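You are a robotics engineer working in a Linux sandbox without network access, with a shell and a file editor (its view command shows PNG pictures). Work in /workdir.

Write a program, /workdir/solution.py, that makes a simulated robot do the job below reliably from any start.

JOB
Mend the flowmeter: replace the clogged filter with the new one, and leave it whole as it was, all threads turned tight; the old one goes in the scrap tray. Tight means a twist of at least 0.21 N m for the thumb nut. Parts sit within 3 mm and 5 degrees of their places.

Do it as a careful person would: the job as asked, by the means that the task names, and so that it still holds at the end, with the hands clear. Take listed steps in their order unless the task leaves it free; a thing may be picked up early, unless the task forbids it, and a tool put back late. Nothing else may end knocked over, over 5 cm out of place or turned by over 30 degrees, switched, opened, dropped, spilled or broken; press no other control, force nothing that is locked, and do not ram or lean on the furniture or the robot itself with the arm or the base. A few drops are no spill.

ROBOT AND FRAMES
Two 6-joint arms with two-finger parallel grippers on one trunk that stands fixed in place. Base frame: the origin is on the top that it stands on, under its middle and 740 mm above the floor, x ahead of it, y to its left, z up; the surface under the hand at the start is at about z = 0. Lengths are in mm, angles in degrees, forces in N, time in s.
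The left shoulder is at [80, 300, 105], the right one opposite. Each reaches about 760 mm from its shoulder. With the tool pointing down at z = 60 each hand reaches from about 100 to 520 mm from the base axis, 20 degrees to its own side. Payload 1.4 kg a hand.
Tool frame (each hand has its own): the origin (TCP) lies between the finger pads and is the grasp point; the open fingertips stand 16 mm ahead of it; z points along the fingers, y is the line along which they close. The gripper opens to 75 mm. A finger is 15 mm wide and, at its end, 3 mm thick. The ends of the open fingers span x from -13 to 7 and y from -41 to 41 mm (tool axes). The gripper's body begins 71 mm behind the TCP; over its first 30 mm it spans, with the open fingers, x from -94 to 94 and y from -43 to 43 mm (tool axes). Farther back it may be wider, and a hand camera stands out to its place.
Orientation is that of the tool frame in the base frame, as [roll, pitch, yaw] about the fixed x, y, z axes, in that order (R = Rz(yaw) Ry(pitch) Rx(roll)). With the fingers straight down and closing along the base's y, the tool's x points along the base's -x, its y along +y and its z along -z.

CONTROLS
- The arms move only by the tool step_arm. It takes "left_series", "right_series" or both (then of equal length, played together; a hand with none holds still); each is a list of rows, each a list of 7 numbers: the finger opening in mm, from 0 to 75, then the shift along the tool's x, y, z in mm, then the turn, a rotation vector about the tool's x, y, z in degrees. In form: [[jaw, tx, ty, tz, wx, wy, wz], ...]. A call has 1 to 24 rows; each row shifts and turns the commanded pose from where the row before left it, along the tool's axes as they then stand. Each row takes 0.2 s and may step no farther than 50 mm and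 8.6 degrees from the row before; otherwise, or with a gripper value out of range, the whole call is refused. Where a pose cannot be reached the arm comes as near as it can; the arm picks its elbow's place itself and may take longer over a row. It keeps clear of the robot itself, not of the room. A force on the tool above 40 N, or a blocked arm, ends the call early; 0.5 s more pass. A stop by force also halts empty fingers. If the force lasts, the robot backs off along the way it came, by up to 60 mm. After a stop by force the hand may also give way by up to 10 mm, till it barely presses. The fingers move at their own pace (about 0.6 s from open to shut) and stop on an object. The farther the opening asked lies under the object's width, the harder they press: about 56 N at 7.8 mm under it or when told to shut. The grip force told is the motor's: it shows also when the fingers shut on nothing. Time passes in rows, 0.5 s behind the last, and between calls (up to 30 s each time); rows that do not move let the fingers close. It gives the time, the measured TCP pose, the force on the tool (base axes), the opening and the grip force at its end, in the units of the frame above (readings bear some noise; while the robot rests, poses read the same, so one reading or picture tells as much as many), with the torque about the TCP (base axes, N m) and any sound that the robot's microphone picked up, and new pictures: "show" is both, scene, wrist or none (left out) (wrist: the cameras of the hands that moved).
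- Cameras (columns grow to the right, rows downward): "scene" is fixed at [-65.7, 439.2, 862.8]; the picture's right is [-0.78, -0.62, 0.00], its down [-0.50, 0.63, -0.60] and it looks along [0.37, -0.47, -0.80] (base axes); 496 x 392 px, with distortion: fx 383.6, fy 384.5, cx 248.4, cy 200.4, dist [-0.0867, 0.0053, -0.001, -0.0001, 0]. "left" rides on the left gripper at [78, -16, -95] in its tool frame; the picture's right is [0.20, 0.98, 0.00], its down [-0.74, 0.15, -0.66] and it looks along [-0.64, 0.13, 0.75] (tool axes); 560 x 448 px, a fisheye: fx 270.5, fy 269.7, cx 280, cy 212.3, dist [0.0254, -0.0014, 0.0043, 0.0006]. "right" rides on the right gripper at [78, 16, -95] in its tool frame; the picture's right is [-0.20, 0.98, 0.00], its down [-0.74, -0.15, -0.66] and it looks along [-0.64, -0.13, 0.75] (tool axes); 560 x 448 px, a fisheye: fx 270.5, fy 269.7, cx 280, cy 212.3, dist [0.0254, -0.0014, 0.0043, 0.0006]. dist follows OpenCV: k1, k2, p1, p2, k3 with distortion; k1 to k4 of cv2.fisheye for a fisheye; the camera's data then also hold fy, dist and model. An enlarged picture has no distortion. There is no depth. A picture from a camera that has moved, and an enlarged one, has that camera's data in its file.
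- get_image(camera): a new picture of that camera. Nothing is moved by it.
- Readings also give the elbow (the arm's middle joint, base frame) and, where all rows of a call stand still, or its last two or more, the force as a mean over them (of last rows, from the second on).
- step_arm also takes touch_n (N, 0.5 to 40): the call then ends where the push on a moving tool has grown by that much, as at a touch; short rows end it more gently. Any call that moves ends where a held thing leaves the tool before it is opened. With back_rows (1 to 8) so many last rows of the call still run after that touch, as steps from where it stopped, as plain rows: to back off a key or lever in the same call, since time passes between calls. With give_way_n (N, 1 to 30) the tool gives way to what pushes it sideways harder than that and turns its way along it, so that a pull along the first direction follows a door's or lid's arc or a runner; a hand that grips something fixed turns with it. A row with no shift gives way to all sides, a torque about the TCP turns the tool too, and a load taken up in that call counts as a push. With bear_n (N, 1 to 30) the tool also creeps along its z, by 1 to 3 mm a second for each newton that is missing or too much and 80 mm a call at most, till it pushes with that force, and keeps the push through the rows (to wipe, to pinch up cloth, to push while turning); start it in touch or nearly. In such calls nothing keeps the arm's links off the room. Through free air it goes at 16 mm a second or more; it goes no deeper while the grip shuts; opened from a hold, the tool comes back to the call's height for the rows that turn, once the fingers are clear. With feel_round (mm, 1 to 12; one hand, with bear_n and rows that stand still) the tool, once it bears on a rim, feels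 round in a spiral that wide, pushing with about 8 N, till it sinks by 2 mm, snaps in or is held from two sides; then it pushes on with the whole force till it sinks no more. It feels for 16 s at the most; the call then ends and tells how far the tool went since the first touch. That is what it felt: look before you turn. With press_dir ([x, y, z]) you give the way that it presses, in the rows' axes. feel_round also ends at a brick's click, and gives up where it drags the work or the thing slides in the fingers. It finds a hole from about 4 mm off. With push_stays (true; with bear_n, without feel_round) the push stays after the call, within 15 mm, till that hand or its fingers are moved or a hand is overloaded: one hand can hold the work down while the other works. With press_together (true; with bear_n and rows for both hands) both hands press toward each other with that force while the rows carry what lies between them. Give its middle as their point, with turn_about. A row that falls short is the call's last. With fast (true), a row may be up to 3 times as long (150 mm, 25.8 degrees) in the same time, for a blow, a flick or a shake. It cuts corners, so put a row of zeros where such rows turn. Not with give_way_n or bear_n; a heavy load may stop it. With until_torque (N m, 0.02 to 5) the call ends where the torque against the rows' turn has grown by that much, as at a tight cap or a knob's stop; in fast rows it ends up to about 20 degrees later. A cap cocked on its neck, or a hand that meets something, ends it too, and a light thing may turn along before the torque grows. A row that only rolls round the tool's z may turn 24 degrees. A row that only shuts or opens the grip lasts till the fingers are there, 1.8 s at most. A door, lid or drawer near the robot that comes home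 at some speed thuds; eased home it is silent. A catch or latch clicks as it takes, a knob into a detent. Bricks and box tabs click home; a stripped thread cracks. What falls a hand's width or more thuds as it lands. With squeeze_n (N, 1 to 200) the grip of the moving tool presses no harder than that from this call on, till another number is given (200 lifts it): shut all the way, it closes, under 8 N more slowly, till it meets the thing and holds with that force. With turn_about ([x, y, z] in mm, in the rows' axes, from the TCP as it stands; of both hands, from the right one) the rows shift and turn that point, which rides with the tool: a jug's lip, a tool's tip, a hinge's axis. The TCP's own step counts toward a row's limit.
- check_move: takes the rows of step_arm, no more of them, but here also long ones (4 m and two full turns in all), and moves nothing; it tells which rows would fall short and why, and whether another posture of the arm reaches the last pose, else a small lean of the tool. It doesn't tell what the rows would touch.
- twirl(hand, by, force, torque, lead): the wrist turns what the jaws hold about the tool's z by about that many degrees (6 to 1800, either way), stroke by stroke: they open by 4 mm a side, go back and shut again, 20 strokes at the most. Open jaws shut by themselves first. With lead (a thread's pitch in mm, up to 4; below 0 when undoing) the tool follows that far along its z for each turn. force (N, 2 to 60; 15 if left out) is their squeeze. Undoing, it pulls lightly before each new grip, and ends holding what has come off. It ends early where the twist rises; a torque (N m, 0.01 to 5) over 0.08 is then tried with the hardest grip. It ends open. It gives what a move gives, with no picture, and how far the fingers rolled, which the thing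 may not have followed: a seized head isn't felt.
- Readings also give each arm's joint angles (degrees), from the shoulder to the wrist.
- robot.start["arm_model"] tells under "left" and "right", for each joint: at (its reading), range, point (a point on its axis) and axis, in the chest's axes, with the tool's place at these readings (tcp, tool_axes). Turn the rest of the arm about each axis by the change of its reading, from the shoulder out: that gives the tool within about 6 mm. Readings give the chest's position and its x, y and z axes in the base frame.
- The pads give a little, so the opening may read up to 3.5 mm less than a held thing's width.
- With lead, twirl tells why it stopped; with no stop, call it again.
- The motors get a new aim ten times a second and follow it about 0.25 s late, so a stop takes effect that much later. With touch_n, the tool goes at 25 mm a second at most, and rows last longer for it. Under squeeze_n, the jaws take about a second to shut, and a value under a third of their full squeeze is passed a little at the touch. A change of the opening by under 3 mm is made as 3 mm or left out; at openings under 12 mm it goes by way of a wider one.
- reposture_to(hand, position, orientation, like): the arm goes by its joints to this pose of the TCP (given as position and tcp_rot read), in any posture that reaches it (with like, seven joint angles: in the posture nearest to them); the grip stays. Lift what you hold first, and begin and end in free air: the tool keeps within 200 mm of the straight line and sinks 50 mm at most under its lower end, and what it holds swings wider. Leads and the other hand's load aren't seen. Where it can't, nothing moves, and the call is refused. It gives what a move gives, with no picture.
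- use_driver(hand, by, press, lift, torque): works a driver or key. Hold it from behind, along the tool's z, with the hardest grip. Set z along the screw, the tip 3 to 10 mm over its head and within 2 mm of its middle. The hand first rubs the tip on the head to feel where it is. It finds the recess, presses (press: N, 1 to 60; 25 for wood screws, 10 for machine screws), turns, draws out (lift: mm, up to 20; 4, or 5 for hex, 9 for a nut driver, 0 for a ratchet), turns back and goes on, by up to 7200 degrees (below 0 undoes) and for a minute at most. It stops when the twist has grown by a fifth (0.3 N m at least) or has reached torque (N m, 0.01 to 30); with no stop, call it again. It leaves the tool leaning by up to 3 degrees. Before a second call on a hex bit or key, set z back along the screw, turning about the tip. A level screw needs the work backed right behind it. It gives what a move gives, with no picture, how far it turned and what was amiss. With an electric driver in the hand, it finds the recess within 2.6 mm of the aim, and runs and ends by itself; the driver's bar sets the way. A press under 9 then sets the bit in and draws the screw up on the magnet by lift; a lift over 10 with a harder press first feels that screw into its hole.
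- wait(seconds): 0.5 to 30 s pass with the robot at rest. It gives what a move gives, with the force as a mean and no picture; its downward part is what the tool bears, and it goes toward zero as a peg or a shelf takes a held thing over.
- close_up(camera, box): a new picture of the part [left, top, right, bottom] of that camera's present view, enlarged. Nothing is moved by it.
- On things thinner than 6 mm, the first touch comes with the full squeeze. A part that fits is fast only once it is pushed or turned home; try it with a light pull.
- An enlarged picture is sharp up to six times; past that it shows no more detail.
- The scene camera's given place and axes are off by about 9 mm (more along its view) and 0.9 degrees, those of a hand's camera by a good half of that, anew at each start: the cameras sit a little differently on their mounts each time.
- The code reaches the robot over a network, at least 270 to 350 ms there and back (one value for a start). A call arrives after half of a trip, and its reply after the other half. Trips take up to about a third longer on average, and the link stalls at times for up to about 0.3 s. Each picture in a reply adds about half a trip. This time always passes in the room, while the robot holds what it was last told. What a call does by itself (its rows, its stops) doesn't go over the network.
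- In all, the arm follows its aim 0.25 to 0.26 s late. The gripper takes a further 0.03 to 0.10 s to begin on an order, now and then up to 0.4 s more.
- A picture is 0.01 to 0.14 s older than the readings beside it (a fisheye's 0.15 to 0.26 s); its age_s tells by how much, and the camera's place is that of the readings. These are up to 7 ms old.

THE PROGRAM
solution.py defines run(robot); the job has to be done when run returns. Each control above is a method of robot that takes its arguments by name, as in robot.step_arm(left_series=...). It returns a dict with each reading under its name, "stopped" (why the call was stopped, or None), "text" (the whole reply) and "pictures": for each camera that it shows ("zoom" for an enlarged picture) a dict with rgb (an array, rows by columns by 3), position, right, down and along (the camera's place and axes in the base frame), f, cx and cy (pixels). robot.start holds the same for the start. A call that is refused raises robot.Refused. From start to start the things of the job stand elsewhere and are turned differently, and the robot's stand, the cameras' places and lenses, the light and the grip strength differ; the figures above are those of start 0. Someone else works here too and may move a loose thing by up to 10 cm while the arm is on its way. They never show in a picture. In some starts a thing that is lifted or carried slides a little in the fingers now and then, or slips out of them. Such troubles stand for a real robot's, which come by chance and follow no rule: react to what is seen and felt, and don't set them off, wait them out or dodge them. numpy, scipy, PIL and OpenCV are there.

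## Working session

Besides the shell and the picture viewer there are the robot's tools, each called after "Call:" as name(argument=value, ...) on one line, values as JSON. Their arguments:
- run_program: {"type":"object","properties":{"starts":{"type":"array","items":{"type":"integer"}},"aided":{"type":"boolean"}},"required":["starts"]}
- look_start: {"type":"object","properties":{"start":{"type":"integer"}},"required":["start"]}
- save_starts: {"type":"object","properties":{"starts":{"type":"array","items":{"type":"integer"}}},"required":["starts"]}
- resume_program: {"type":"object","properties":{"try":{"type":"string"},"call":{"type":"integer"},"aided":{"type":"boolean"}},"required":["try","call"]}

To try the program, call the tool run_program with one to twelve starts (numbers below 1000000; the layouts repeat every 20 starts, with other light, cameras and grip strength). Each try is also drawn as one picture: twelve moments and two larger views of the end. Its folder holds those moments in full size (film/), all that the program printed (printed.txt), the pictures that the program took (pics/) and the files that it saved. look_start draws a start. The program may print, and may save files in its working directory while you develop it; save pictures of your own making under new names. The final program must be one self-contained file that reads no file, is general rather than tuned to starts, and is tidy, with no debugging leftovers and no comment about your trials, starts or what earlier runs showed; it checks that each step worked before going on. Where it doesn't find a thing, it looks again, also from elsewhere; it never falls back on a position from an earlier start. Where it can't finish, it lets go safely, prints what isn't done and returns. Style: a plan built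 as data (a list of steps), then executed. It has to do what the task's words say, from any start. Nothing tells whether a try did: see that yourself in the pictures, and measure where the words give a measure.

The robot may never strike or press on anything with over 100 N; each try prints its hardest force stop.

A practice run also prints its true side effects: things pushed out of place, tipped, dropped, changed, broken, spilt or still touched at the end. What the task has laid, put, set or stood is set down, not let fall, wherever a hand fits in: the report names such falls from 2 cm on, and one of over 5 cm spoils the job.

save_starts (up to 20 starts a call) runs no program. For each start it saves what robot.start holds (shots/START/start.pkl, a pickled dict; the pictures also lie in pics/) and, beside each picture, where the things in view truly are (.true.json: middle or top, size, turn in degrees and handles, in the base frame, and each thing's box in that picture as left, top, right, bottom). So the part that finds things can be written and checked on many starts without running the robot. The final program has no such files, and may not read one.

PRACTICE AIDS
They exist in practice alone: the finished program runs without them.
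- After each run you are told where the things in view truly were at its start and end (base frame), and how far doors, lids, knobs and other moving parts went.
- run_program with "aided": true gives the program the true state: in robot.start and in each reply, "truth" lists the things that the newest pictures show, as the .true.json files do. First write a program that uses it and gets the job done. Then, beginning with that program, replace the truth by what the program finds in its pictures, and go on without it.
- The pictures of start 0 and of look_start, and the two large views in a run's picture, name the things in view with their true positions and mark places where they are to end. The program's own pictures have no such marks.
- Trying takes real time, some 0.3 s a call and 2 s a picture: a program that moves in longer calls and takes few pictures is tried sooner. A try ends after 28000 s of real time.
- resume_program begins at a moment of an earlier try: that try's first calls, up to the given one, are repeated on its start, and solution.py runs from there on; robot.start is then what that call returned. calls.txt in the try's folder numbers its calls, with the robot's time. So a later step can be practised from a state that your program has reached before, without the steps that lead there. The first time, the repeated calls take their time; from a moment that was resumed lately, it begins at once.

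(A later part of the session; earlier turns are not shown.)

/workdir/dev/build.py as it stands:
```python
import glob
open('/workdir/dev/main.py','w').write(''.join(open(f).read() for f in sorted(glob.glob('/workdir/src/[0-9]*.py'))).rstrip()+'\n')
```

```bash
cd /workdir; cat src/6_job.py src/7_plan.py
```

```text
# ---------------------------------------------------------------- the job

NUDGES = [(0, 0, 0), (0, 0, 0), (0.8, 0.8, 1.5), (-0.8, -0.8, -1.5)]  # x, y, yaw
TIGHT = 0.32  # N m beyond the arm's own friction, with a reserve over the 0.21 N m asked for
BACKLASH = 8  # of each stroke, lost in the soft joints


class Job(Workplace):
    # -- carrying

    def let_go(self, part):
        hand = self.hand
        hand.held = None
        hand.grip(min(part.width + 12, 75))
        hand.rise(part.height - part.grip_height + HEADROOM + 4)

    def take(self, part, goal, entry, keep_yaw):
        """Lifts a part in a grip that also suits its goal. Returns the goal, turned to suit the grip."""
        gap, yaw = min(part.width + 12, 75), bearing(goal[:, 0]) - bearing(part.pose[:, 0])
        lift = 10 + max(part.seat[2] + part.entry - part.pose[2, 3], 0) * part.over_seat
        ends = [(apply(pose, [0, 0, part.grip_height]), up) for pose, up in ((part.pose, lift), (goal, entry + 10))]

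        def grips(hand):
            solids = self.solids(part)
            before, after = (hand.heading_to(tips) + SWINGS for tips, _ in ends)
            for tilt in TILTS:
                taking, giving = (self.room(hand, tips, tilt, gap, solids, (0, up)) for tips, up in ends)
                least = np.minimum(taking[:, None], giving)
                worth = np.minimum(least, 8) - (abs(SWINGS)[:, None] + abs(SWINGS)) / 90 - abs(tilt - 15) / 15
                worth[(least < 1.5) | keep_yaw & (abs(wrapped(after - before[:, None] - yaw)) > 2.6)] = -np.inf
                for i, j in enumerate(worth.argmax(1)):
                    if worth[i, j] > -np.inf and (i % 3 == 0 or worth[i, j] == worth.max()):
                        poses = [reach_pose(tips, heading, tilt) for (tips, _), heading in zip(ends, (before[i], after[j]))]
                        yield worth[i, j], poses, (tilt, before[i], after[j])

        tilt, before, after = self.best(grips, 2)
        hand = self.hand
        hand.grip(gap)
        self.travel(hand.eased(raised(reach_pose(ends[0][0], before, tilt), part.height - part.grip_height + HEADROOM + 2)))
        if length(part.pose[:2, 3]) < 120:
            self.look_at_meter()
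        if not self.sight(part, hand, part.pose) and self.visible(part, hand, hand.pose) > 40:
            raise Failed(f"the {part.name} is no longer where it was")
        pose = reach_pose(apply(part.pose, [0, 0, part.grip_height]), before, tilt)
        hand.ease_down(pose)
        hand.grip(0, part.squeeze)
        if abs(hand.sense("finger_gap") - part.width + 1.5) > 3.5:
            raise Failed(f"the fingers did not close on the {part.name}")
        hold, height = inverse(hand.pose) @ part.pose, hand.pose[2, 3]
        hold[1, 3] = 0
        hand.slide(raised(pose, 11), 4)
        if hand.pose[2, 3] < height + 2.5:
            hand.slide(pose)
            raise Failed(f"the {part.name} does not come off")
        part.fixed, hand.held, hand.hold, hand.origin = False, part, hold, part.pose
        for step in np.linspace(11, lift + 3, int(lift / 15) + 2)[1:]:
            hand.slide(raised(pose, step), 5, learn=0.7)
        return goal if keep_yaw else frame(goal[:3, 3], rz(bearing(part.pose[:, 0]) + after - before))

    def press_down(self, pose, height):
        """Goes on down with a light push until the tool stops. Returns its height over a pose."""
        hand, last = self.hand, np.inf
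        while last - height > 2 and height > -6:
            hand.slide(raised(pose, height - (7 if height > 3 else 5)), 3)
            last, height = height, hand.pose[2, 3] - pose[2, 3]
        return height

    def put(self, goal, entry):
        """Sets the held part down at its goal; where it meets a rim, it is lifted and tried again."""
        hand, part = self.hand, self.hand.held
        self.check_hold()
        self.travel(hand.eased(raised(goal @ inverse(hand.hold), entry + HEADROOM + 2)))
        lag = hand.lag
        for x, y, yaw in NUDGES:
            if length(goal[:2, 3]) < 120:
                self.look_at_meter()
            self.check_hold()
            pose = goal @ frame([x, y, 0], rz(yaw)) @ inverse(hand.hold)
            hand.ease_down(raised(pose, entry + 4))
            height = self.press_down(pose, entry + 4)
            if height < (2 if entry else 4):
                hand.slide(raised(pose, height - 1))
                part.pose = level(hand.pose @ hand.hold)
                return self.let_go(part)
            hand.lag = lag
            hand.slide(raised(pose, entry + HEADROOM + 8), 5)
        raise Failed(f"the {part.name} does not go down to its place")

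    def lies_at(self, part, goal, within):
        """Looks whether a part is at a place; if it is not, finds out where it is."""
        if length(goal[:2, 3]) < 120 and length(self.hand.pose[:2, 3]) < 150:
            self.look_at_meter()
        if not (self.sight(part, self.hand, part.pose) and part.is_at(goal[:3, 3], within)):
            self.locate(part)
        return part.is_at(goal[:3, 3], within)

    def check_place(self, part, goal, within):
        if not self.lies_at(part, goal, within):
            raise Failed(f"the {part.name} is not in its place")

    def set_aside(self, part, goal):
        self.put(self.take(part, goal, 0, False), 0)
        self.check_place(part, goal, 8)

    def park(self, nut):
        if nut.over_seat or not self.lies_at(nut, nut.bay, 8):
            self.set_aside(nut, nut.bay)

    def clear_meter(self):
        """Makes sure that the nuts that wait on the meter are out of the way."""
        for nut in self.nuts:
            if length(nut.pose[:2, 3]) < 120:
                self.park(nut)

    def take_off(self, part):
        goal = self.free_spot(part)
        self.locate(part)
        if length(part.pose[:2, 3]) < 150:
            self.clear_meter()
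            self.set_aside(part, goal)

    def install(self, part):
        """Lets a part down into its seat. If no hand reaches both ends, it is handed over by way of the table."""
        goal = frame(part.seat)
        self.locate(part)
        if not part.is_at(part.seat):
            try:
                turned = self.take(part, goal, part.entry, part.keep_yaw)
            except OutOfReach:
                self.set_aside(part, self.free_spot(part))
                turned = self.take(part, goal, part.entry, part.keep_yaw)
            self.put(turned, part.entry)
            self.check_place(part, goal, 2.5)

    def stack(self, part, below=None):
        """Fits a part into the meter, once the one below it is seen in its place."""
        if not part.is_at(part.seat):
            if below:
                self.install(below)
            self.clear_meter()
        self.install(part)
        if part is self.nozzle:
            part.pose, part.fixed = frame(part.seat), True

    def scrap(self, part):
        self.locate(self.tray)
        self.locate(part)
        if not self.in_tray(part):
            self.clear_meter()
            goal = self.take(part, raised(self.tray.pose, TRAY_FLOOR), 40, False)
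            self.locate(self.tray)
            self.put(frame([*self.tray.pose[:2, 3], TRAY_FLOOR], goal[:3, :3]), 0)
            self.locate(self.tray)
            self.locate(part)
        if not self.in_tray(part):
            raise Failed(f"the {part.name} is not in the tray")

    def in_tray(self, part):
        return (abs(apply(inverse(self.tray.pose), part.pose[:3, 3])) < [52, 37, 12]).all()

    # -- threads

    def take_stance(self, nut, direction):
        """Puts the open fingers round a nut where they have the longest stroke. Returns that stroke."""
        nut.fixed, nut.pose[:2, 3] = False, nut.seat[:2]
        tips = apply(nut.pose, [0, 0, nut.grip_height])
        low = np.r_[tips[:2], LUG_TOP + nut.grip_height]

        def strokes(hand):
            for tilt in TILTS:
                free = self.room(hand, low, tilt, nut.width + 8, self.solids(nut), (0, 20)) > 3
                bounds = np.flatnonzero(np.diff(np.r_[0, free, 0])).reshape(-1, 2) - [0, 1]
                for first, last in hand.heading_to(tips) + SWINGS[bounds]:
                    spare = max(last - first - 160, 0) / 2
                    if last - first >= 25:
                        worth = last - first - 2 * spare - abs(tilt - 20) / 10 + 5 * min(tilt, 0)
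                        headings = np.linspace(first + spare, last - spare, 5)[::direction]
                        yield worth, [reach_pose(low, heading, tilt) for heading in headings], (tilt, *headings[[0, -1]])

        tilt, start, end = self.best(strokes, 60)
        hand, pose = self.hand, reach_pose(tips, start, tilt)
        hand.grip(nut.width + 10)
        self.travel(hand.eased(raised(pose, 32)))
        self.look_at_meter()
        hand.ease_down(pose)
        return tilt, start, end

    def arc(self, nut, tilt, start, end, step):
        """The poses of the hand as it swings round a nut."""
        tips = apply(nut.pose, [0, 0, nut.grip_height])
        return [reach_pose(tips, heading, tilt) for heading in np.linspace(start, end, int(abs(end - start) / step) + 2)[1:]]

    def swing_back(self, nut, stance):
        """Lets go of a nut in mid-stroke and returns to the stroke's start."""
        hand, (tilt, start, end) = self.hand, stance
        heading = (start + end) / 2 + wrapped(bearing(hand.pose[:, 1]) - 90 - (start + end) / 2)
        hand.slide(reach_pose(apply(nut.pose, [0, 0, nut.grip_height]), heading, tilt))
        hand.grip(nut.width + 8)
        hand.move(self.arc(nut, tilt, heading, start, 15))

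    def spin(self, nut, stance, turns, squeeze):
        """Turns a nut along its thread, stroke by stroke. On the way down it ends where the fingers slip."""
        hand, (tilt, start, end) = self.hand, stance
        shut, opened, gain = nut.width - 10, nut.width + 8, (abs(end - start) - BACKLASH) / 360
        for _ in range(int(np.ceil(turns / gain))):
            here = hand.command - hand.lag
            nut.pose[2, 3] = np.clip(nut.pose[2, 3] + PITCH * gain * np.sign(end - start), LUG_TOP, THREAD_TOP)
            forth = hand.rows(self.arc(nut, tilt, start, end, 22), shut, 60, 25)
            there = forth[-1][1]
            back = hand.rows(self.arc(nut, tilt, end, start, 22), opened, 60, 25, there)
            stopped = hand.play([(shut, here), *forth, (shut, there), (opened, there), *back], 0.2, fast=True, squeeze_n=squeeze)
            if stopped and SLIPPED not in stopped:
                raise Failed(f"the {hand.side} arm was stopped: {stopped}")
            if stopped:
                self.swing_back(nut, stance)
                if end < start:
                    return

    def tighten(self, nut, stance):
        """Makes one slow stroke with a hard grip. Tells whether the nut held against it."""
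        hand, (tilt, start, end) = self.hand, stance
        heading, twists = start - 8, [0]
        hand.move(self.arc(nut, tilt, start, heading, 4), learn=0)
        friction = max(hand.sense("torque")[2], 0)
        hand.grip(0, 50)
        while not (tight := max(twists) > 1.6 * TIGHT or np.sum(np.array(twists) > TIGHT) > 2) and heading > end:
            heading, last = heading - (7 if twists[-1] < 0.12 else 4), heading
            hand.move(self.arc(nut, tilt, last, heading, 8), learn=0)
            twists.append(hand.sense("torque")[2] - friction)
        self.swing_back(nut, stance)
        return tight

    def remove_nut(self, nut):
        nut.fixed, nut.bay = False, frame([*polar(68, bearing(nut.seat) + 60), DISC_TOP])
        if length(nut.bay[:2, 3] - self.nearer_hand().foot[:2, 3]) < 175:
            nut.bay = self.free_spot(nut)
        self.locate(nut)
        if nut.over_seat:
            self.spin(nut, self.take_stance(nut, 1), (THREAD_TOP - nut.pose[2, 3]) / PITCH + 0.8, 60)
            self.let_go(nut)
            self.locate(nut)
        self.park(nut)

    def screw_on(self, nut):
        self.locate(nut)
        if not nut.over_seat:
            self.install(nut)
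        stance = self.take_stance(nut, -1)
        self.spin(nut, stance, (nut.pose[2, 3] - LUG_TOP) / PITCH + 0.6, 25)
        tight = any(self.tighten(nut, stance) for _ in range(3))
        self.let_go(nut)
        self.check_place(nut, frame([*nut.seat[:2], LUG_TOP]), 2)
        if not tight:
            raise Failed(f"the {nut.name} is not tight yet")
        nut.pose, nut.fixed = frame([*nut.seat[:2], LUG_TOP]), True

    # -- beginning and end

    def raise_hands(self):
        for self.hand in self.hands:
            self.hand.rise(max(180 - self.hand.pose[2, 3], 0))
            self.hand.synchronise()
            self.rest()

    def find_meter(self):
        """Moves the world frame to the meter."""
        for camera in self.viewpoints():
            if (seen := self.spot_meter(camera)) is not None:
                meter = level(inverse(camera.view) @ seen)
                meter[2, 3] = 0
                self.scene.mount = seen if camera is self.scene else self.scene.mount @ meter
                return self.move_robot(inverse(meter), self.hands)
        raise Failed("the flowmeter is not to be seen")

    def find(self, part):
        if not any(self.spot(part, camera) for camera in self.viewpoints()):
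            raise Failed(f"the {part.name} is not to be seen")

    def calibrate(self):
        hand = self.nearer_hand()
        self.use(hand)
        shift = hand.foot[:2, 3] - apply(self.posts.pose, FOOT[hand.side])[:2]
        self.move_robot(frame([*shift, 0]), self.usable_hands()[1:])

    def recover(self, trouble):
        """Empties the hand and gets it clear after a step has failed."""
        hand, part = self.hand, self.hand.held
        if isinstance(trouble, Lost):
            part.pose, hand.held = level(hand.pose @ hand.hold), None
            part.pose[2, 3] = from_above(self.solids(part), part.pose[None, :2, 3])[0][0]
        elif part:
            return self.put(hand.origin, part.entry * (length(hand.origin[:2, 3] - part.seat[:2]) < 6))
        elif hand.sense("grasp_force") > 5:
            hand.grip(min(hand.sense("finger_gap") + 12, 75))
        hand.rise(40)
        hand.synchronise()
        hand.grip(75)

    def drop_out(self):
        """Sets down what the hand still holds, straight below it."""
        hand = self.hand
        hand.play(hand.rows(line(hand.aim, raised(hand.aim, -(hand.pose @ hand.hold)[2, 3] - 5)), hand.jaw), touch_n=6)
        self.let_go(hand.held)


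# ---------------------------------------------------------------- the plan

ATTEMPTS = 4


def plan(job):
    """The steps, each as (what it does, action, its arguments...)."""
    return [("raise the hands", job.raise_hands),
            ("find the flowmeter", job.find_meter),
            ("calibrate the nearer arm", job.calibrate),
            *((f"find the {part.name}", job.find, part) for part in (job.new_filter, job.tray)),
            *((f"take off {nut.name}", job.remove_nut, nut) for nut in job.nuts),
            *((f"take off the {part.name}", job.take_off, part) for part in (job.nozzle, job.straightener)),
            ("put the clogged filter in the scrap tray", job.scrap, job.old_filter),
            ("fit the new filter", job.stack, job.new_filter),
            ("fit the flow straightener", job.stack, job.straightener, job.new_filter),
            ("fit the inlet nozzle", job.stack, job.nozzle, job.straightener),
            *((f"screw {nut.name} on tight", job.screw_on, nut) for nut in job.nuts),
            ("take the hand away", job.rest)]


def attempt(job, action, *arguments):
    """Runs an action. Returns what went wrong, if anything did."""
    try:
        action(*arguments)
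    except (Failed, job.scene.robot.Refused) as trouble:
        print(f"Trouble: {trouble}")
        return trouble
    return None


def execute(job, steps):
    """Runs the steps in order, each until it has worked. Returns those that are not done."""
    for index, (_, *step) in enumerate(steps):
        for _ in range(ATTEMPTS):
            trouble = attempt(job, *step)
            if trouble is None:
                break
            for _ in range(2):
                trouble = trouble and attempt(job, job.recover, trouble)
            if job.hand.held:
                attempt(job, job.drop_out)
        else:
            attempt(job, job.rest)
            return steps[index:]
    return []


def run(robot):
    job = Job(robot)
    undone = execute(job, plan(job))
    print("Not done: " + "; ".join(step[0] for step in undone) if undone else "The flowmeter is mended.")
```

```bash
cd /workdir; python3 dev/build.py; cat dev/sum.py
```

```text
# python3 dev/sum.py RUN : odd lines of the traces
import sys,glob,re
for d in sorted(glob.glob(f'/workdir/runs/{int(sys.argv[1]):03d}_start{sys.argv[2] if len(sys.argv)>2 else "*"}')):
    L=open(d+'/trace.txt').read().split('\n'); print('#####',d.split('/')[-1],L[-2].strip()[:70]); step=''; tz=[]; fs={}; last=''
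    for l in L:
        if 'MARK' in l: step=re.search(r'\((\w+)',l)[1]+' c'+re.search(r'call (\d+)',l)[1]
        elif '!!' in l or ('EXC' in l and l.split('(',1)[-1]!=last):
            last=l.split('(',1)[-1]
            if 'left the tool' in l and int(step.split()[0])>=14 and 'EXC' not in l: tz.append('S')
            else: print(' ',step,re.sub(' +',' ',l)[:150])
        elif 'move tz' in l: tz.append(l.split('tz ')[1].split()[0])
        elif 'tighten' in l: tz.append('|')
        elif ' False ' in l: k=step.split()[0]+':'+l.split()[1][:5]; fs[k]=fs.get(k,0)+1
    E=[max(abs(float(x)) for x in m[1].split()) for l in L if (m:=re.search(r'err\[([^\]]*)\]',l)) and 'tray' not in l]
    print('  unseen',fs,'err>2.5:',sum(e>2.5 for e in E),'of',len(E)); print('  tz',' '.join(tz)[:400])
```

Call:
run_program(starts=[27,34,35,22,23,24,26,28,29,30,33,36], aided=true)

```text
start 27: the program ran to its end; ended at 1080 s after 559 calls; force stops 0; side effects: none; picture: runs/025_start27/film.png
truly, at the start (base frame, mm): new filter middle [173.0, 243.0, 14.0], turned -163.0 degrees; flow straightener middle [360.0, 0.0, 91.0], turned -90.0 degrees; inlet nozzle middle [377.0, 0.0, 93.0], turned -90.0 degrees; thumb nut middle [428.0, 0.0, 70.0], turned -90.0 degrees; thumb nut middle [326.0, 59.0, 70.0], turned -90.0 degrees; thumb nut middle [326.0, -59.0, 70.0], turned -90.0 degrees; scrap top [322.0, -293.0, 4.0], turned -85.0 degrees; scrap tray middle [322.0, -293.0, 20.0], turned -85.0 degrees; leaflet middle [630.0, 101.0, 133.0], turned -72.0 degrees; calculator middle [690.0, -340.0, 10.0], turned -84.0 degrees; carton middle [680.0, 470.0, 40.0], turned -85.0 degrees; notebook middle [640.0, -530.0, 7.0], turned -104.0 degrees
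truly, at the end (base frame, mm): new filter middle [173.0, 243.0, 14.0], turned -163.0 degrees; flow straightener middle [359.0, 205.0, 17.0], turned -63.0 degrees; inlet nozzle middle [171.0, 48.0, 37.0], turned -114.0 degrees; thumb nut middle [395.0, 59.0, 64.0], turned 176.0 degrees; thumb nut middle [292.0, 0.0, 64.0], turned -41.0 degrees; thumb nut middle [395.0, -60.0, 64.0], turned 154.0 degrees; clogged filter middle [326.0, -295.0, 18.0], turned -137.0 degrees; scrap top [322.0, -293.0, 4.0], turned -85.0 degrees; scrap tray middle [322.0, -293.0, 20.0], turned -85.0 degrees
Trouble: the right arm was stopped: out of reach
Trouble: the right arm was stopped: out of reach
Trouble: the right arm was stopped: out of reach
Trouble: the right arm was stopped: out of reach
NOT DONE fit the new filter

start 34: the program ran to its end; ended at 1475 s after 770 calls; force stops 0; side effects: none; picture: runs/025_start34/film.png
truly, at the start (base frame, mm): new filter middle [269.0, 446.0, 14.0], turned -163.0 degrees; flow straightener middle [310.0, 250.0, 91.0], turned -90.0 degrees; inlet nozzle middle [327.0, 249.0, 93.0], turned -91.0 degrees; thumb nut middle [378.0, 250.0, 70.0], turned -90.0 degrees; thumb nut middle [276.0, 309.0, 70.0], turned -90.0 degrees; thumb nut middle [276.0, 191.0, 70.0], turned -90.0 degrees; scrap top [330.0, -69.0, 4.0], turned -59.0 degrees; leaflet middle [544.0, 270.0, 133.0], turned -91.0 degrees; notebook middle [590.0, -280.0, 7.0], turned -104.0 degrees; scrap tray middle [330.0, -69.0, 20.0], turned -59.0 degrees; calculator middle [640.0, -90.0, 10.0], turned -84.0 degrees
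truly, at the end (base frame, mm): inlet nozzle middle [327.0, 250.0, 93.0], turned -90.0 degrees; thumb nut middle [378.0, 250.0, 70.0], turned -130.0 degrees; thumb nut middle [276.0, 309.0, 70.0], turned 136.0 degrees; thumb nut middle [276.0, 191.0, 70.0], turned -76.0 degrees; clogged filter middle [333.0, -77.0, 18.0], turned -132.0 degrees; leaflet middle [544.0, 270.0, 133.0], turned -91.0 degrees
done t=1475

start 35: the program ran to its end; ended at 890 s after 479 calls; force stops 0; side effects: none; picture: runs/025_start35/film.png
truly, at the start (base frame, mm): new filter middle [143.0, 200.0, 14.0], turned 146.0 degrees; flow straightener middle [310.0, 200.0, 91.0], turned -90.0 degrees; inlet nozzle middle [327.0, 200.0, 93.0], turned -90.0 degrees; thumb nut middle [378.0, 200.0, 70.0], turned -90.0 degrees; thumb nut middle [276.0, 259.0, 70.0], turned -90.0 degrees; thumb nut middle [276.0, 141.0, 70.0], turned -90.0 degrees; scrap top [192.0, -45.0, 4.0], turned -63.0 degrees; leaflet middle [626.0, 315.0, 133.0], turned -88.0 degrees; notebook middle [590.0, -330.0, 7.0], turned -104.0 degrees; calculator middle [640.0, -140.0, 10.0], turned -84.0 degrees; scrap tray middle [192.0, -45.0, 20.0], turned -63.0 degrees; carton middle [630.0, 670.0, 40.0], turned -85.0 degrees
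truly, at the end (base frame, mm): new filter middle [143.0, 200.0, 14.0], turned 146.0 degrees; flow straightener middle [344.0, -5.0, 17.0], turned -115.0 degrees; inlet nozzle middle [315.0, 442.0, 37.0], turned -40.0 degrees; thumb nut middle [345.0, 258.0, 64.0], turned 143.0 degrees; thumb nut middle [243.0, 199.0, 64.0], turned -137.0 degrees; thumb nut middle [345.0, 142.0, 64.0], turned 0.0 degrees; clogged filter middle [194.0, -47.0, 18.0], turned -138.0 degrees; scrap top [192.0, -45.0, 4.0], turned -63.0 degrees
Trouble: the right arm was stopped: out of reach
Trouble: the right arm was stopped: out of reach
Trouble: the right arm was stopped: out of reach
Trouble: the right arm was stopped: out of reach
NOT DONE fit the new filter

start 22: the program ran to its end; ended at 1481 s after 747 calls; force stops 0; side effects: none; picture: runs/025_start22/film.png
truly, at the start (base frame, mm): new filter middle [211.0, 176.0, 14.0], turned 159.0 degrees; flow straightener middle [360.0, 100.0, 91.0], turned -90.0 degrees; inlet nozzle middle [377.0, 100.0, 93.0], turned -90.0 degrees; thumb nut middle [428.0, 100.0, 70.0], turned -90.0 degrees; thumb nut middle [326.0, 159.0, 70.0], turned -90.0 degrees; thumb nut middle [326.0, 41.0, 70.0], turned -90.0 degrees; scrap top [321.0, -175.0, 4.0], turned -78.0 degrees; scrap tray middle [321.0, -175.0, 20.0], turned -78.0 degrees; leaflet middle [641.0, 191.0, 133.0], turned -87.0 degrees; notebook middle [640.0, -430.0, 7.0], turned -104.0 degrees; calculator middle [690.0, -240.0, 10.0], turned -84.0 degrees; carton middle [680.0, 570.0, 40.0], turned -85.0 degrees
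truly, at the end (base frame, mm): flow straightener middle [360.0, 99.0, 91.0], turned -90.0 degrees; inlet nozzle middle [377.0, 100.0, 93.0], turned -90.0 degrees; thumb nut middle [428.0, 100.0, 70.0], turned -150.0 degrees; thumb nut middle [326.0, 159.0, 70.0], turned 56.0 degrees; thumb nut middle [326.0, 41.0, 70.0], turned -145.0 degrees; clogged filter middle [323.0, -178.0, 18.0], turned -118.0 degrees; scrap top [321.0, -175.0, 4.0], turned -78.0 degrees; scrap tray middle [321.0, -175.0, 20.0], turned -78.0 degrees
done t=1480

start 23: the program ran to its end; ended at 1418 s after 759 calls; force stops 0; side effects: none; picture: runs/025_start23/film.png
truly, at the start (base frame, mm): new filter middle [381.0, 320.0, 14.0], turned 166.0 degrees; flow straightener middle [360.0, 150.0, 91.0], turned -90.0 degrees; inlet nozzle middle [377.0, 150.0, 93.0], turned -90.0 degrees; thumb nut middle [428.0, 150.0, 70.0], turned -90.0 degrees; thumb nut middle [326.0, 209.0, 70.0], turned -90.0 degrees; thumb nut middle [326.0, 91.0, 70.0], turned -90.0 degrees; scrap top [256.0, -110.0, 4.0], turned -128.0 degrees; leaflet middle [615.0, 150.0, 133.0], turned -106.0 degrees; scrap tray middle [256.0, -110.0, 20.0], turned -128.0 degrees; notebook middle [640.0, -380.0, 7.0], turned -104.0 degrees; calculator middle [690.0, -190.0, 10.0], turned -84.0 degrees; carton middle [680.0, 620.0, 40.0], turned -85.0 degrees
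truly, at the end (base frame, mm): flow straightener middle [360.0, 150.0, 91.0], turned -95.0 degrees; inlet nozzle middle [376.0, 151.0, 93.0], turned -90.0 degrees; thumb nut middle [428.0, 150.0, 70.0], turned -147.0 degrees; thumb nut middle [326.0, 209.0, 70.0], turned 151.0 degrees; thumb nut middle [326.0, 91.0, 70.0], turned -150.0 degrees; clogged filter middle [260.0, -110.0, 18.0], turned -128.0 degrees; scrap top [256.0, -110.0, 4.0], turned -128.0 degrees; scrap tray middle [256.0, -110.0, 20.0], turned -128.0 degrees
Trouble: the thumb nut 1 slipped from the fingers
done t=1417

start 24: the program ran to its end; ended at 1603 s after 784 calls; force stops 0; side effects: none; picture: runs/025_start24/film.png
truly, at the start (base frame, mm): new filter middle [354.0, 286.0, 14.0], turned 35.0 degrees; flow straightener middle [360.0, 100.0, 91.0], turned -90.0 degrees; inlet nozzle middle [377.0, 100.0, 93.0], turned -90.0 degrees; thumb nut middle [428.0, 100.0, 70.0], turned -90.0 degrees; thumb nut middle [326.0, 159.0, 70.0], turned -90.0 degrees; thumb nut middle [326.0, 41.0, 70.0], turned -90.0 degrees; scrap top [342.0, -217.0, 4.0], turned -62.0 degrees; scrap tray middle [342.0, -217.0, 20.0], turned -62.0 degrees; notebook middle [640.0, -430.0, 7.0], turned -104.0 degrees; leaflet middle [628.0, 79.0, 133.0], turned -91.0 degrees; calculator middle [690.0, -240.0, 10.0], turned -84.0 degrees; carton middle [680.0, 570.0, 40.0], turned -85.0 degrees
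truly, at the end (base frame, mm): flow straightener middle [361.0, 100.0, 91.0], turned -90.0 degrees; inlet nozzle middle [378.0, 101.0, 93.0], turned -90.0 degrees; thumb nut middle [428.0, 100.0, 70.0], turned -154.0 degrees; thumb nut middle [326.0, 159.0, 70.0], turned 48.0 degrees; thumb nut middle [326.0, 41.0, 70.0], turned -56.0 degrees; clogged filter middle [343.0, -213.0, 18.0], turned -126.0 degrees; scrap top [342.0, -217.0, 4.0], turned -62.0 degrees; scrap tray middle [342.0, -217.0, 20.0], turned -62.0 degrees
Trouble: the thumb nut 3 slipped from the fingers
done t=1603

start 26: the program ran to its end; ended at 1383 s after 766 calls; force stops 0; side effects: none; picture: runs/025_start26/film.png
truly, at the start (base frame, mm): new filter middle [257.0, 270.0, 14.0], turned -72.0 degrees; flow straightener middle [360.0, 100.0, 91.0], turned -90.0 degrees; inlet nozzle middle [377.0, 100.0, 93.0], turned -90.0 degrees; thumb nut middle [428.0, 100.0, 70.0], turned -90.0 degrees; thumb nut middle [326.0, 159.0, 70.0], turned -90.0 degrees; thumb nut middle [326.0, 41.0, 70.0], turned -90.0 degrees; scrap top [301.0, -199.0, 4.0], turned -113.0 degrees; scrap tray middle [301.0, -199.0, 20.0], turned -113.0 degrees; notebook middle [640.0, -430.0, 7.0], turned -104.0 degrees; leaflet middle [648.0, 98.0, 133.0], turned -79.0 degrees; calculator middle [690.0, -240.0, 10.0], turned -84.0 degrees; carton middle [680.0, 570.0, 40.0], turned -85.0 degrees
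truly, at the end (base frame, mm): flow straightener middle [360.0, 100.0, 91.0], turned -90.0 degrees; inlet nozzle middle [377.0, 99.0, 93.0], turned -90.0 degrees; thumb nut middle [428.0, 100.0, 70.0], turned -163.0 degrees; thumb nut middle [327.0, 159.0, 70.0], turned -65.0 degrees; thumb nut middle [395.0, 41.0, 64.0], turned 119.0 degrees; clogged filter middle [300.0, -199.0, 18.0], turned -119.0 degrees; scrap top [301.0, -199.0, 4.0], turned -113.0 degrees; scrap tray middle [301.0, -199.0, 20.0], turned -113.0 degrees
Trouble: the thumb nut 2 slipped from the fingers
Trouble: the left arm was stopped: stopped in row 1 (left hand): the held thing left the tool; the commanded pose is now the measured one
Trouble: the left arm was stopped: out of reach
Trouble: the thumb nut 2 is not in its place
Trouble: the left arm was stopped: stopped in row 1 (left hand): the held thing left the tool; the commanded pose is now the measured one
NOT DONE screw thumb nut 2 on tight

start 28: the program ran to its end; ended at 1521 s after 772 calls; force stops 0; side effects: none; picture: runs/025_start28/film.png
truly, at the start (base frame, mm): new filter middle [402.0, 216.0, 14.0], turned 87.0 degrees; flow straightener middle [360.0, 50.0, 91.0], turned -90.0 degrees; inlet nozzle middle [377.0, 50.0, 93.0], turned -90.0 degrees; thumb nut middle [428.0, 50.0, 70.0], turned -90.0 degrees; thumb nut middle [326.0, 109.0, 70.0], turned -90.0 degrees; thumb nut middle [326.0, -9.0, 70.0], turned -90.0 degrees; scrap top [350.0, -247.0, 4.0], turned -86.0 degrees; scrap tray middle [350.0, -247.0, 20.0], turned -86.0 degrees; calculator middle [690.0, -290.0, 10.0], turned -84.0 degrees; notebook middle [640.0, -480.0, 7.0], turned -104.0 degrees; carton middle [680.0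, 520.0, 40.0], turned -85.0 degrees; leaflet middle [667.0, 30.0, 133.0], turned -93.0 degrees
truly, at the end (base frame, mm): flow straightener middle [360.0, 49.0, 91.0], turned -88.0 degrees; inlet nozzle middle [377.0, 50.0, 93.0], turned -90.0 degrees; thumb nut middle [428.0, 50.0, 70.0], turned -160.0 degrees; thumb nut middle [326.0, 109.0, 70.0], turned 45.0 degrees; thumb nut middle [326.0, -9.0, 70.0], turned 91.0 degrees; clogged filter middle [349.0, -251.0, 18.0], turned -130.0 degrees; scrap top [350.0, -247.0, 4.0], turned -86.0 degrees; scrap tray middle [350.0, -247.0, 20.0], turned -86.0 degrees
done t=1521

start 29: the program ran to its end; ended at 1422 s after 829 calls; force stops 0; side effects: none; picture: runs/025_start29/film.png
truly, at the start (base frame, mm): new filter middle [215.0, 125.0, 14.0], turned 53.0 degrees; flow straightener middle [360.0, 0.0, 91.0], turned -90.0 degrees; inlet nozzle middle [377.0, 0.0, 93.0], turned -90.0 degrees; thumb nut middle [428.0, 0.0, 70.0], turned -90.0 degrees; thumb nut middle [326.0, 59.0, 70.0], turned -90.0 degrees; thumb nut middle [326.0, -59.0, 70.0], turned -90.0 degrees; scrap top [347.0, -224.0, 4.0], turned -97.0 degrees; scrap tray middle [347.0, -224.0, 20.0], turned -97.0 degrees; calculator middle [690.0, -340.0, 10.0], turned -84.0 degrees; carton middle [680.0, 470.0, 40.0], turned -85.0 degrees; leaflet middle [642.0, -33.0, 133.0], turned -93.0 degrees; notebook middle [640.0, -530.0, 7.0], turned -104.0 degrees
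truly, at the end (base frame, mm): new filter middle [360.0, -1.0, 64.0], turned 26.0 degrees; flow straightener middle [360.0, -1.0, 91.0], turned -90.0 degrees; inlet nozzle middle [376.0, -1.0, 93.0], turned -90.0 degrees; thumb nut middle [390.0, 53.0, 64.0], turned -111.0 degrees; thumb nut middle [292.0, 1.0, 64.0], turned -81.0 degrees; thumb nut middle [396.0, -59.0, 64.0], turned -2.0 degrees; clogged filter middle [353.0, -227.0, 18.0], turned -122.0 degrees; scrap top [347.0, -224.0, 4.0], turned -97.0 degrees; scrap tray middle [347.0, -224.0, 20.0], turned -97.0 degrees; leaflet middle [642.0, -33.0, 133.0], turned -93.0 degrees
Trouble: the flow straightener is no longer where it was
Trouble: the flow straightener is no longer where it was
Trouble: the inlet nozzle is no longer where it was
Trouble: the fingers did not close on the thumb nut 1
Trouble: the right arm was stopped: out of reach
Trouble: the right arm was stopped: out of reach
Trouble: the right arm was stopped: out of reach
Trouble: the right arm was stopped: out of reach
Trouble: the right arm was stopped: out of reach
Trouble: the right arm was stopped: out of reach
Trouble: the right arm was stopped: out of reach
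NOT DONE screw thumb nut 1 on tight

start 30: the program ran to its end; ended at 1655 s after 885 calls; force stops 0; side effects: none; picture: runs/025_start30/film.png
truly, at the start (base frame, mm): new filter middle [264.0, 364.0, 14.0], turned 163.0 degrees; flow straightener middle [260.0, 150.0, 91.0], turned -90.0 degrees; inlet nozzle middle [277.0, 150.0, 93.0], turned -90.0 degrees; thumb nut middle [328.0, 150.0, 70.0], turned -90.0 degrees; thumb nut middle [226.0, 209.0, 70.0], turned -90.0 degrees; thumb nut middle [226.0, 91.0, 70.0], turned -90.0 degrees; scrap top [265.0, -160.0, 4.0], turned -92.0 degrees; notebook middle [540.0, -380.0, 7.0], turned -104.0 degrees; scrap tray middle [265.0, -160.0, 20.0], turned -92.0 degrees; leaflet middle [561.0, 113.0, 133.0], turned -96.0 degrees; calculator middle [590.0, -190.0, 10.0], turned -84.0 degrees; carton middle [580.0, 620.0, 40.0], turned -85.0 degrees
truly, at the end (base frame, mm): flow straightener middle [260.0, 149.0, 91.0], turned -90.0 degrees; inlet nozzle middle [277.0, 149.0, 93.0], turned -90.0 degrees; thumb nut middle [328.0, 150.0, 70.0], turned -128.0 degrees; thumb nut middle [226.0, 209.0, 70.0], turned -88.0 degrees; thumb nut middle [226.0, 91.0, 70.0], turned 61.0 degrees; clogged filter middle [269.0, -157.0, 18.0], turned -121.0 degrees; scrap tray middle [265.0, -160.0, 20.0], turned -92.0 degrees; notebook middle [540.0, -380.0, 7.0], turned -104.0 degrees; carton middle [580.0, 620.0, 40.0], turned -85.0 degrees
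done t=1655

start 33: the program ran to its end; ended at 1766 s after 868 calls; force stops 0; side effects: none; picture: runs/025_start33/film.png
truly, at the start (base frame, mm): new filter middle [229.0, 167.0, 14.0], turned 123.0 degrees; flow straightener middle [360.0, 0.0, 91.0], turned -90.0 degrees; inlet nozzle middle [377.0, 0.0, 93.0], turned -90.0 degrees; thumb nut middle [428.0, 0.0, 70.0], turned -90.0 degrees; thumb nut middle [326.0, 59.0, 70.0], turned -90.0 degrees; thumb nut middle [326.0, -59.0, 70.0], turned -90.0 degrees; scrap top [398.0, -270.0, 4.0], turned -94.0 degrees; scrap tray middle [398.0, -270.0, 20.0], turned -94.0 degrees; calculator middle [690.0, -340.0, 10.0], turned -84.0 degrees; carton middle [680.0, 470.0, 40.0], turned -85.0 degrees; leaflet middle [667.0, 78.0, 133.0], turned -88.0 degrees; notebook middle [640.0, -530.0, 7.0], turned -104.0 degrees
truly, at the end (base frame, mm): flow straightener middle [360.0, -1.0, 91.0], turned -90.0 degrees; inlet nozzle middle [377.0, -1.0, 93.0], turned -90.0 degrees; thumb nut middle [428.0, 0.0, 70.0], turned -108.0 degrees; thumb nut middle [326.0, 59.0, 70.0], turned -1.0 degrees; thumb nut middle [326.0, -59.0, 70.0], turned 6.0 degrees; clogged filter middle [400.0, -274.0, 18.0], turned -130.0 degrees; scrap top [398.0, -270.0, 4.0], turned -94.0 degrees; scrap tray middle [398.0, -270.0, 20.0], turned -94.0 degrees
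done t=1766

start 36: the program ran to its end; ended at 1495 s after 776 calls; force stops 0; side effects: none; picture: runs/025_start36/film.png
truly, at the start (base frame, mm): new filter middle [299.0, 312.0, 14.0], turned -57.0 degrees; flow straightener middle [360.0, 100.0, 91.0], turned -90.0 degrees; inlet nozzle middle [377.0, 100.0, 93.0], turned -90.0 degrees; thumb nut middle [428.0, 100.0, 70.0], turned -90.0 degrees; thumb nut middle [326.0, 159.0, 70.0], turned -90.0 degrees; thumb nut middle [326.0, 41.0, 70.0], turned -90.0 degrees; scrap top [360.0, -210.0, 4.0], turned -88.0 degrees; scrap tray middle [360.0, -210.0, 20.0], turned -88.0 degrees; notebook middle [640.0, -430.0, 7.0], turned -104.0 degrees; leaflet middle [637.0, 97.0, 133.0], turned -82.0 degrees; calculator middle [690.0, -240.0, 10.0], turned -84.0 degrees; carton middle [680.0, 570.0, 40.0], turned -85.0 degrees
truly, at the end (base frame, mm): flow straightener middle [360.0, 100.0, 91.0], turned -89.0 degrees; inlet nozzle middle [378.0, 99.0, 93.0], turned -90.0 degrees; thumb nut middle [428.0, 100.0, 70.0], turned -104.0 degrees; thumb nut middle [326.0, 159.0, 70.0], turned 48.0 degrees; thumb nut middle [326.0, 41.0, 70.0], turned -161.0 degrees; clogged filter middle [364.0, -213.0, 18.0], turned -125.0 degrees; scrap top [360.0, -210.0, 4.0], turned -88.0 degrees; scrap tray middle [360.0, -210.0, 20.0], turned -88.0 degrees
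done t=1495
```

```bash
cd /workdir; python3 dev/sum.py 25
```

```text
##### 025_start22 1480.4  == MARK (None, 'end') call 747 rt 1597
  unseen {'4:sight': 1, '8:sight': 1, '11:sight': 3} err>2.5: 1 of 91
  tz S | 0.01 0.42 0.47 0.35 S | 0.02 0.46 0.23 0.22 0.15 0.11 0.29 0.49 0.75 S | -0.06 0.07 0.21 0.45 0.76
##### 025_start23 1417.4  == MARK (None, 'end') call 759 rt 1526
  14 c490  897.9 EXC move Lost('the thumb nut 1 slipped from the fingers')
  unseen {'8:sight': 2, '11:sight': 3, '14:sight': 2} err>2.5: 1 of 96
  tz S S | 0.03 0.51 0.67 S | 0.03 0.29 0.21 0.18 0.05 0.39 0.49 0.72 S | -0.03 0.51 0.76
##### 025_start24 1603.2  == MARK (None, 'end') call 784 rt 1642
  7 c166  559.1 !! step_arm stopped in row 7 (left hand): the held thing left the tool; the commanded pose is now the measured one ["left joints allow a turn a
  7 c166  559.1 EXC move Lost('the thumb nut 3 slipped from the fingers')
  unseen {'7:sight': 1, '8:sight': 1, '11:sight': 2} err>2.5: 4 of 96
  tz S | 0.03 0.43 0.47 0.56 S | 0.0 0.79 S | 0.02 0.0 0.4 0.52 0.64
##### 025_start26 1382.8  travel left [-171.   391.9  170.1] off [0.  1.4 0.4] lag [ 0. 
  15 c560 1089.4 EXC move Lost('the thumb nut 2 slipped from the fingers')
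  15 c560 1090.8 EXC move Failed('the left arm was stopped: stopped in row 1 (left hand): the held thing left the tool; the commanded pose is now the measured o
  15 c560 1127.3 !! step_arm None ['left hand out of reach, approached as far as the arm can: row 18 (row 18: joint 4 at its end (1 is at the shoulder); short b
  15 c560 1127.3 EXC move Failed('the left arm was stopped: out of reach')
  15 c560 1143.3 EXC best OutOfReach('neither hand can get there')
  15 c560 1370.8 EXC grip Failed('the left arm was stopped: stopped in row 1 (left hand): the held thing left the tool; the commanded pose is now the measured o
  unseen {'8:sight': 2, '11:sight': 1, '15:sight': 16} err>2.5: 15 of 94
  tz | 0.01 0.4 0.55 S | 0.03 0.05 0.05 0.05 0.06 0.11 0.05 0.05 0.05 0.08 0.06 0.08 0.05 0.02 0.09 0.05 0.05 0.06 0.05 0.01 0.05 0.04 0.02 | -0.04 S |
##### 025_start27 1080.3  travel right [-161.5 -499.8  173.1] off [ 0.9  2.2 -2.3] lag [
  11 c458  974.1 !! step_arm None ['right hand out of reach, approached as far as the arm can: row 2 (row 2: the arm would meet the other arm; short by 7.0 mm a
  11 c458  974.1 EXC move Failed('the right arm was stopped: out of reach')
  11 c458 1004.3 !! step_arm None ['right hand out of reach, approached as far as the arm can: row 1 (row 1: the arm would meet the other arm; short by 4.0 mm a
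  11 c458 1004.3 EXC move Failed('the right arm was stopped: out of reach')
  11 c458 1035.0 !! step_arm None ['right hand out of reach, approached as far as the arm can: row 1 (row 1: the arm would meet the other arm; short by 3.0 mm a
  11 c458 1035.0 EXC move Failed('the right arm was stopped: out of reach')
  11 c458 1065.7 !! step_arm None ['right hand out of reach, approached as far as the arm can: row 1 (row 1: the arm would meet the other arm; short by 4.0 mm a
  11 c458 1065.7 EXC move Failed('the right arm was stopped: out of reach')
  unseen {'8:sight': 1, '10:sight': 11, '11:sight': 6} err>2.5: 10 of 63
  tz 
##### 025_start28 1521.1  == MARK (None, 'end') call 772 rt 1604
  unseen {'4:sight': 5, '8:sight': 1, '11:sight': 2} err>2.5: 2 of 90
  tz | 0.0 0.7 | 0.03 0.4 0.48 0.39 S | 0.04 0.43 0.72
##### 025_start29 1421.9  EXC travel Failed('the right arm was stopped: out of reach')
  12 c526 1040.6 EXC take Failed('the flow straightener is no longer where it was')
  13 c600 1130.1 EXC take Failed('the inlet nozzle is no longer where it was')
  14 c691 1270.4 EXC take Failed('the fingers did not close on the thumb nut 1')
  14 c691 1314.5 !! step_arm None ['right hand out of reach, approached as far as the arm can: row 2 (row 2: joint 4 at its end (1 is at the shoulder); short by
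  14 c691 1314.5 EXC move Failed('the right arm was stopped: out of reach')
  14 c691 1318.0 !! step_arm None ['right hand out of reach, approached as far as the arm can: row 4 (row 4: joint 4 at its end (1 is at the shoulder); short by
  14 c691 1318.0 EXC move Failed('the right arm was stopped: out of reach')
  14 c691 1382.4 !! step_arm None ['right hand out of reach, approached as far as the arm can: row 1 (row 1: joint 4 at its end (1 is at the shoulder); short by
  14 c691 1382.4 EXC move Failed('the right arm was stopped: out of reach')
  14 c691 1415.4 !! step_arm None ['right hand out of reach, approached as far as the arm can: row 2 (row 2: joint 4 at its end (1 is at the shoulder); short by
  14 c691 1415.4 EXC move Failed('the right arm was stopped: out of reach')
  14 c691 1416.7 !! step_arm None ['right hand out of reach, approached as far as the arm can: row 2 (row 2: joint 4 at its end (1 is at the shoulder); short by
  14 c691 1416.7 EXC move Failed('the right arm was stopped: out of reach')
  14 c691 1418.0 !! step_arm None ['right hand out of reach, approached as far as the arm can: row 2 (row 2: joint 4 at its end (1 is at the shoulder); short by
  14 c691 1418.0 EXC move Failed('the right arm was stopped: out of reach')
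  14 c691 1421.9 !! step_arm None ['right hand out of reach, approached as far as the arm can: row 15 (row 15: joint 4 at its end (1 is at the shoulder); short 
  14 c691 1421.9 EXC move Failed('the right arm was stopped: out of reach')
  unseen {'4:sight': 1, '5:check': 1, '5:sight': 1, '8:sight': 2, '9:sight': 2, '10:sight': 10, '11:sight': 1, '12:sight': 2, '13:sight': 11, '14:look_': 4, '14:sight': 7, '14:check': 4} err>2.5: 11 of 108
  tz 
##### 025_start30 1655.3  == MARK (None, 'end') call 885 rt 1761
  unseen {'4:sight': 6, '8:sight': 2, '10:sight': 10, '11:sight': 2} err>2.5: 5 of 90
  tz S | 0.06 0.28 0.34 0.14 -0.01 0.29 0.62 | 0.01 0.57 S | 0.06 0.61
##### 025_start33 1765.6  == MARK (None, 'end') call 868 rt 1885
  unseen {'8:sight': 2, '10:sight': 7, '11:sight': 2, '14:sight': 1} err>2.5: 6 of 90
  tz | -0.06 0.1 0.48 0.78 S | 0.05 0.38 0.44 0.51 S | 0.06 0.41 0.52 0.72
##### 025_start34 1474.9  == MARK (None, 'end') call 770 rt 1591
  unseen {'4:sight': 3, '8:sight': 1, '11:sight': 2} err>2.5: 2 of 90
  tz S | 0.01 0.2 0.18 0.17 0.02 0.13 0.4 0.56 | 0.01 0.62 | 0.01 0.39 0.33 0.26 0.15 0.1 0.12 0.61
##### 025_start35 890.1  travel right [-114.5 -703.9  177. ] off [ 1.6  1.2 -1.3] lag [-
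  11 c388  818.9 !! step_arm None ["right hand out of reach, approached as far as the arm can: row 1 (row 1: the arm would meet the robot's body; short by 7.0 m
  11 c388  818.9 EXC move Failed('the right arm was stopped: out of reach')
  11 c388  834.7 !! step_arm None ['right hand out of reach, approached as far as the arm can: row 9 (row 9: the arm would meet the other arm; short by 3.0 mm a
  11 c388  834.7 EXC move Failed('the right arm was stopped: out of reach')
  11 c388  853.9 !! step_arm None ["right hand out of reach, approached as far as the arm can: row 1 (row 1: the arm would meet the robot's body; short by 8.0 m
  11 c388  853.9 EXC move Failed('the right arm was stopped: out of reach')
  11 c388  876.1 !! step_arm None ["right hand out of reach, approached as far as the arm can: row 1 (row 1: the arm would meet the robot's body; short by 5.0 m
  11 c388  876.1 EXC move Failed('the right arm was stopped: out of reach')
  unseen {'8:sight': 2, '11:sight': 4} err>2.5: 13 of 61
  tz 
##### 025_start36 1494.7  == MARK (None, 'end') call 776 rt 1596
  unseen {'8:sight': 1, '10:sight': 1, '11:sight': 2} err>2.5: 5 of 91
  tz | -0.01 0.44 0.31 0.06 0.01 0.33 0.56 S | 0.05 0.72 S | 0.02 0.37 0.31 0.19 0.01 0.29 0.43 0.53
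```

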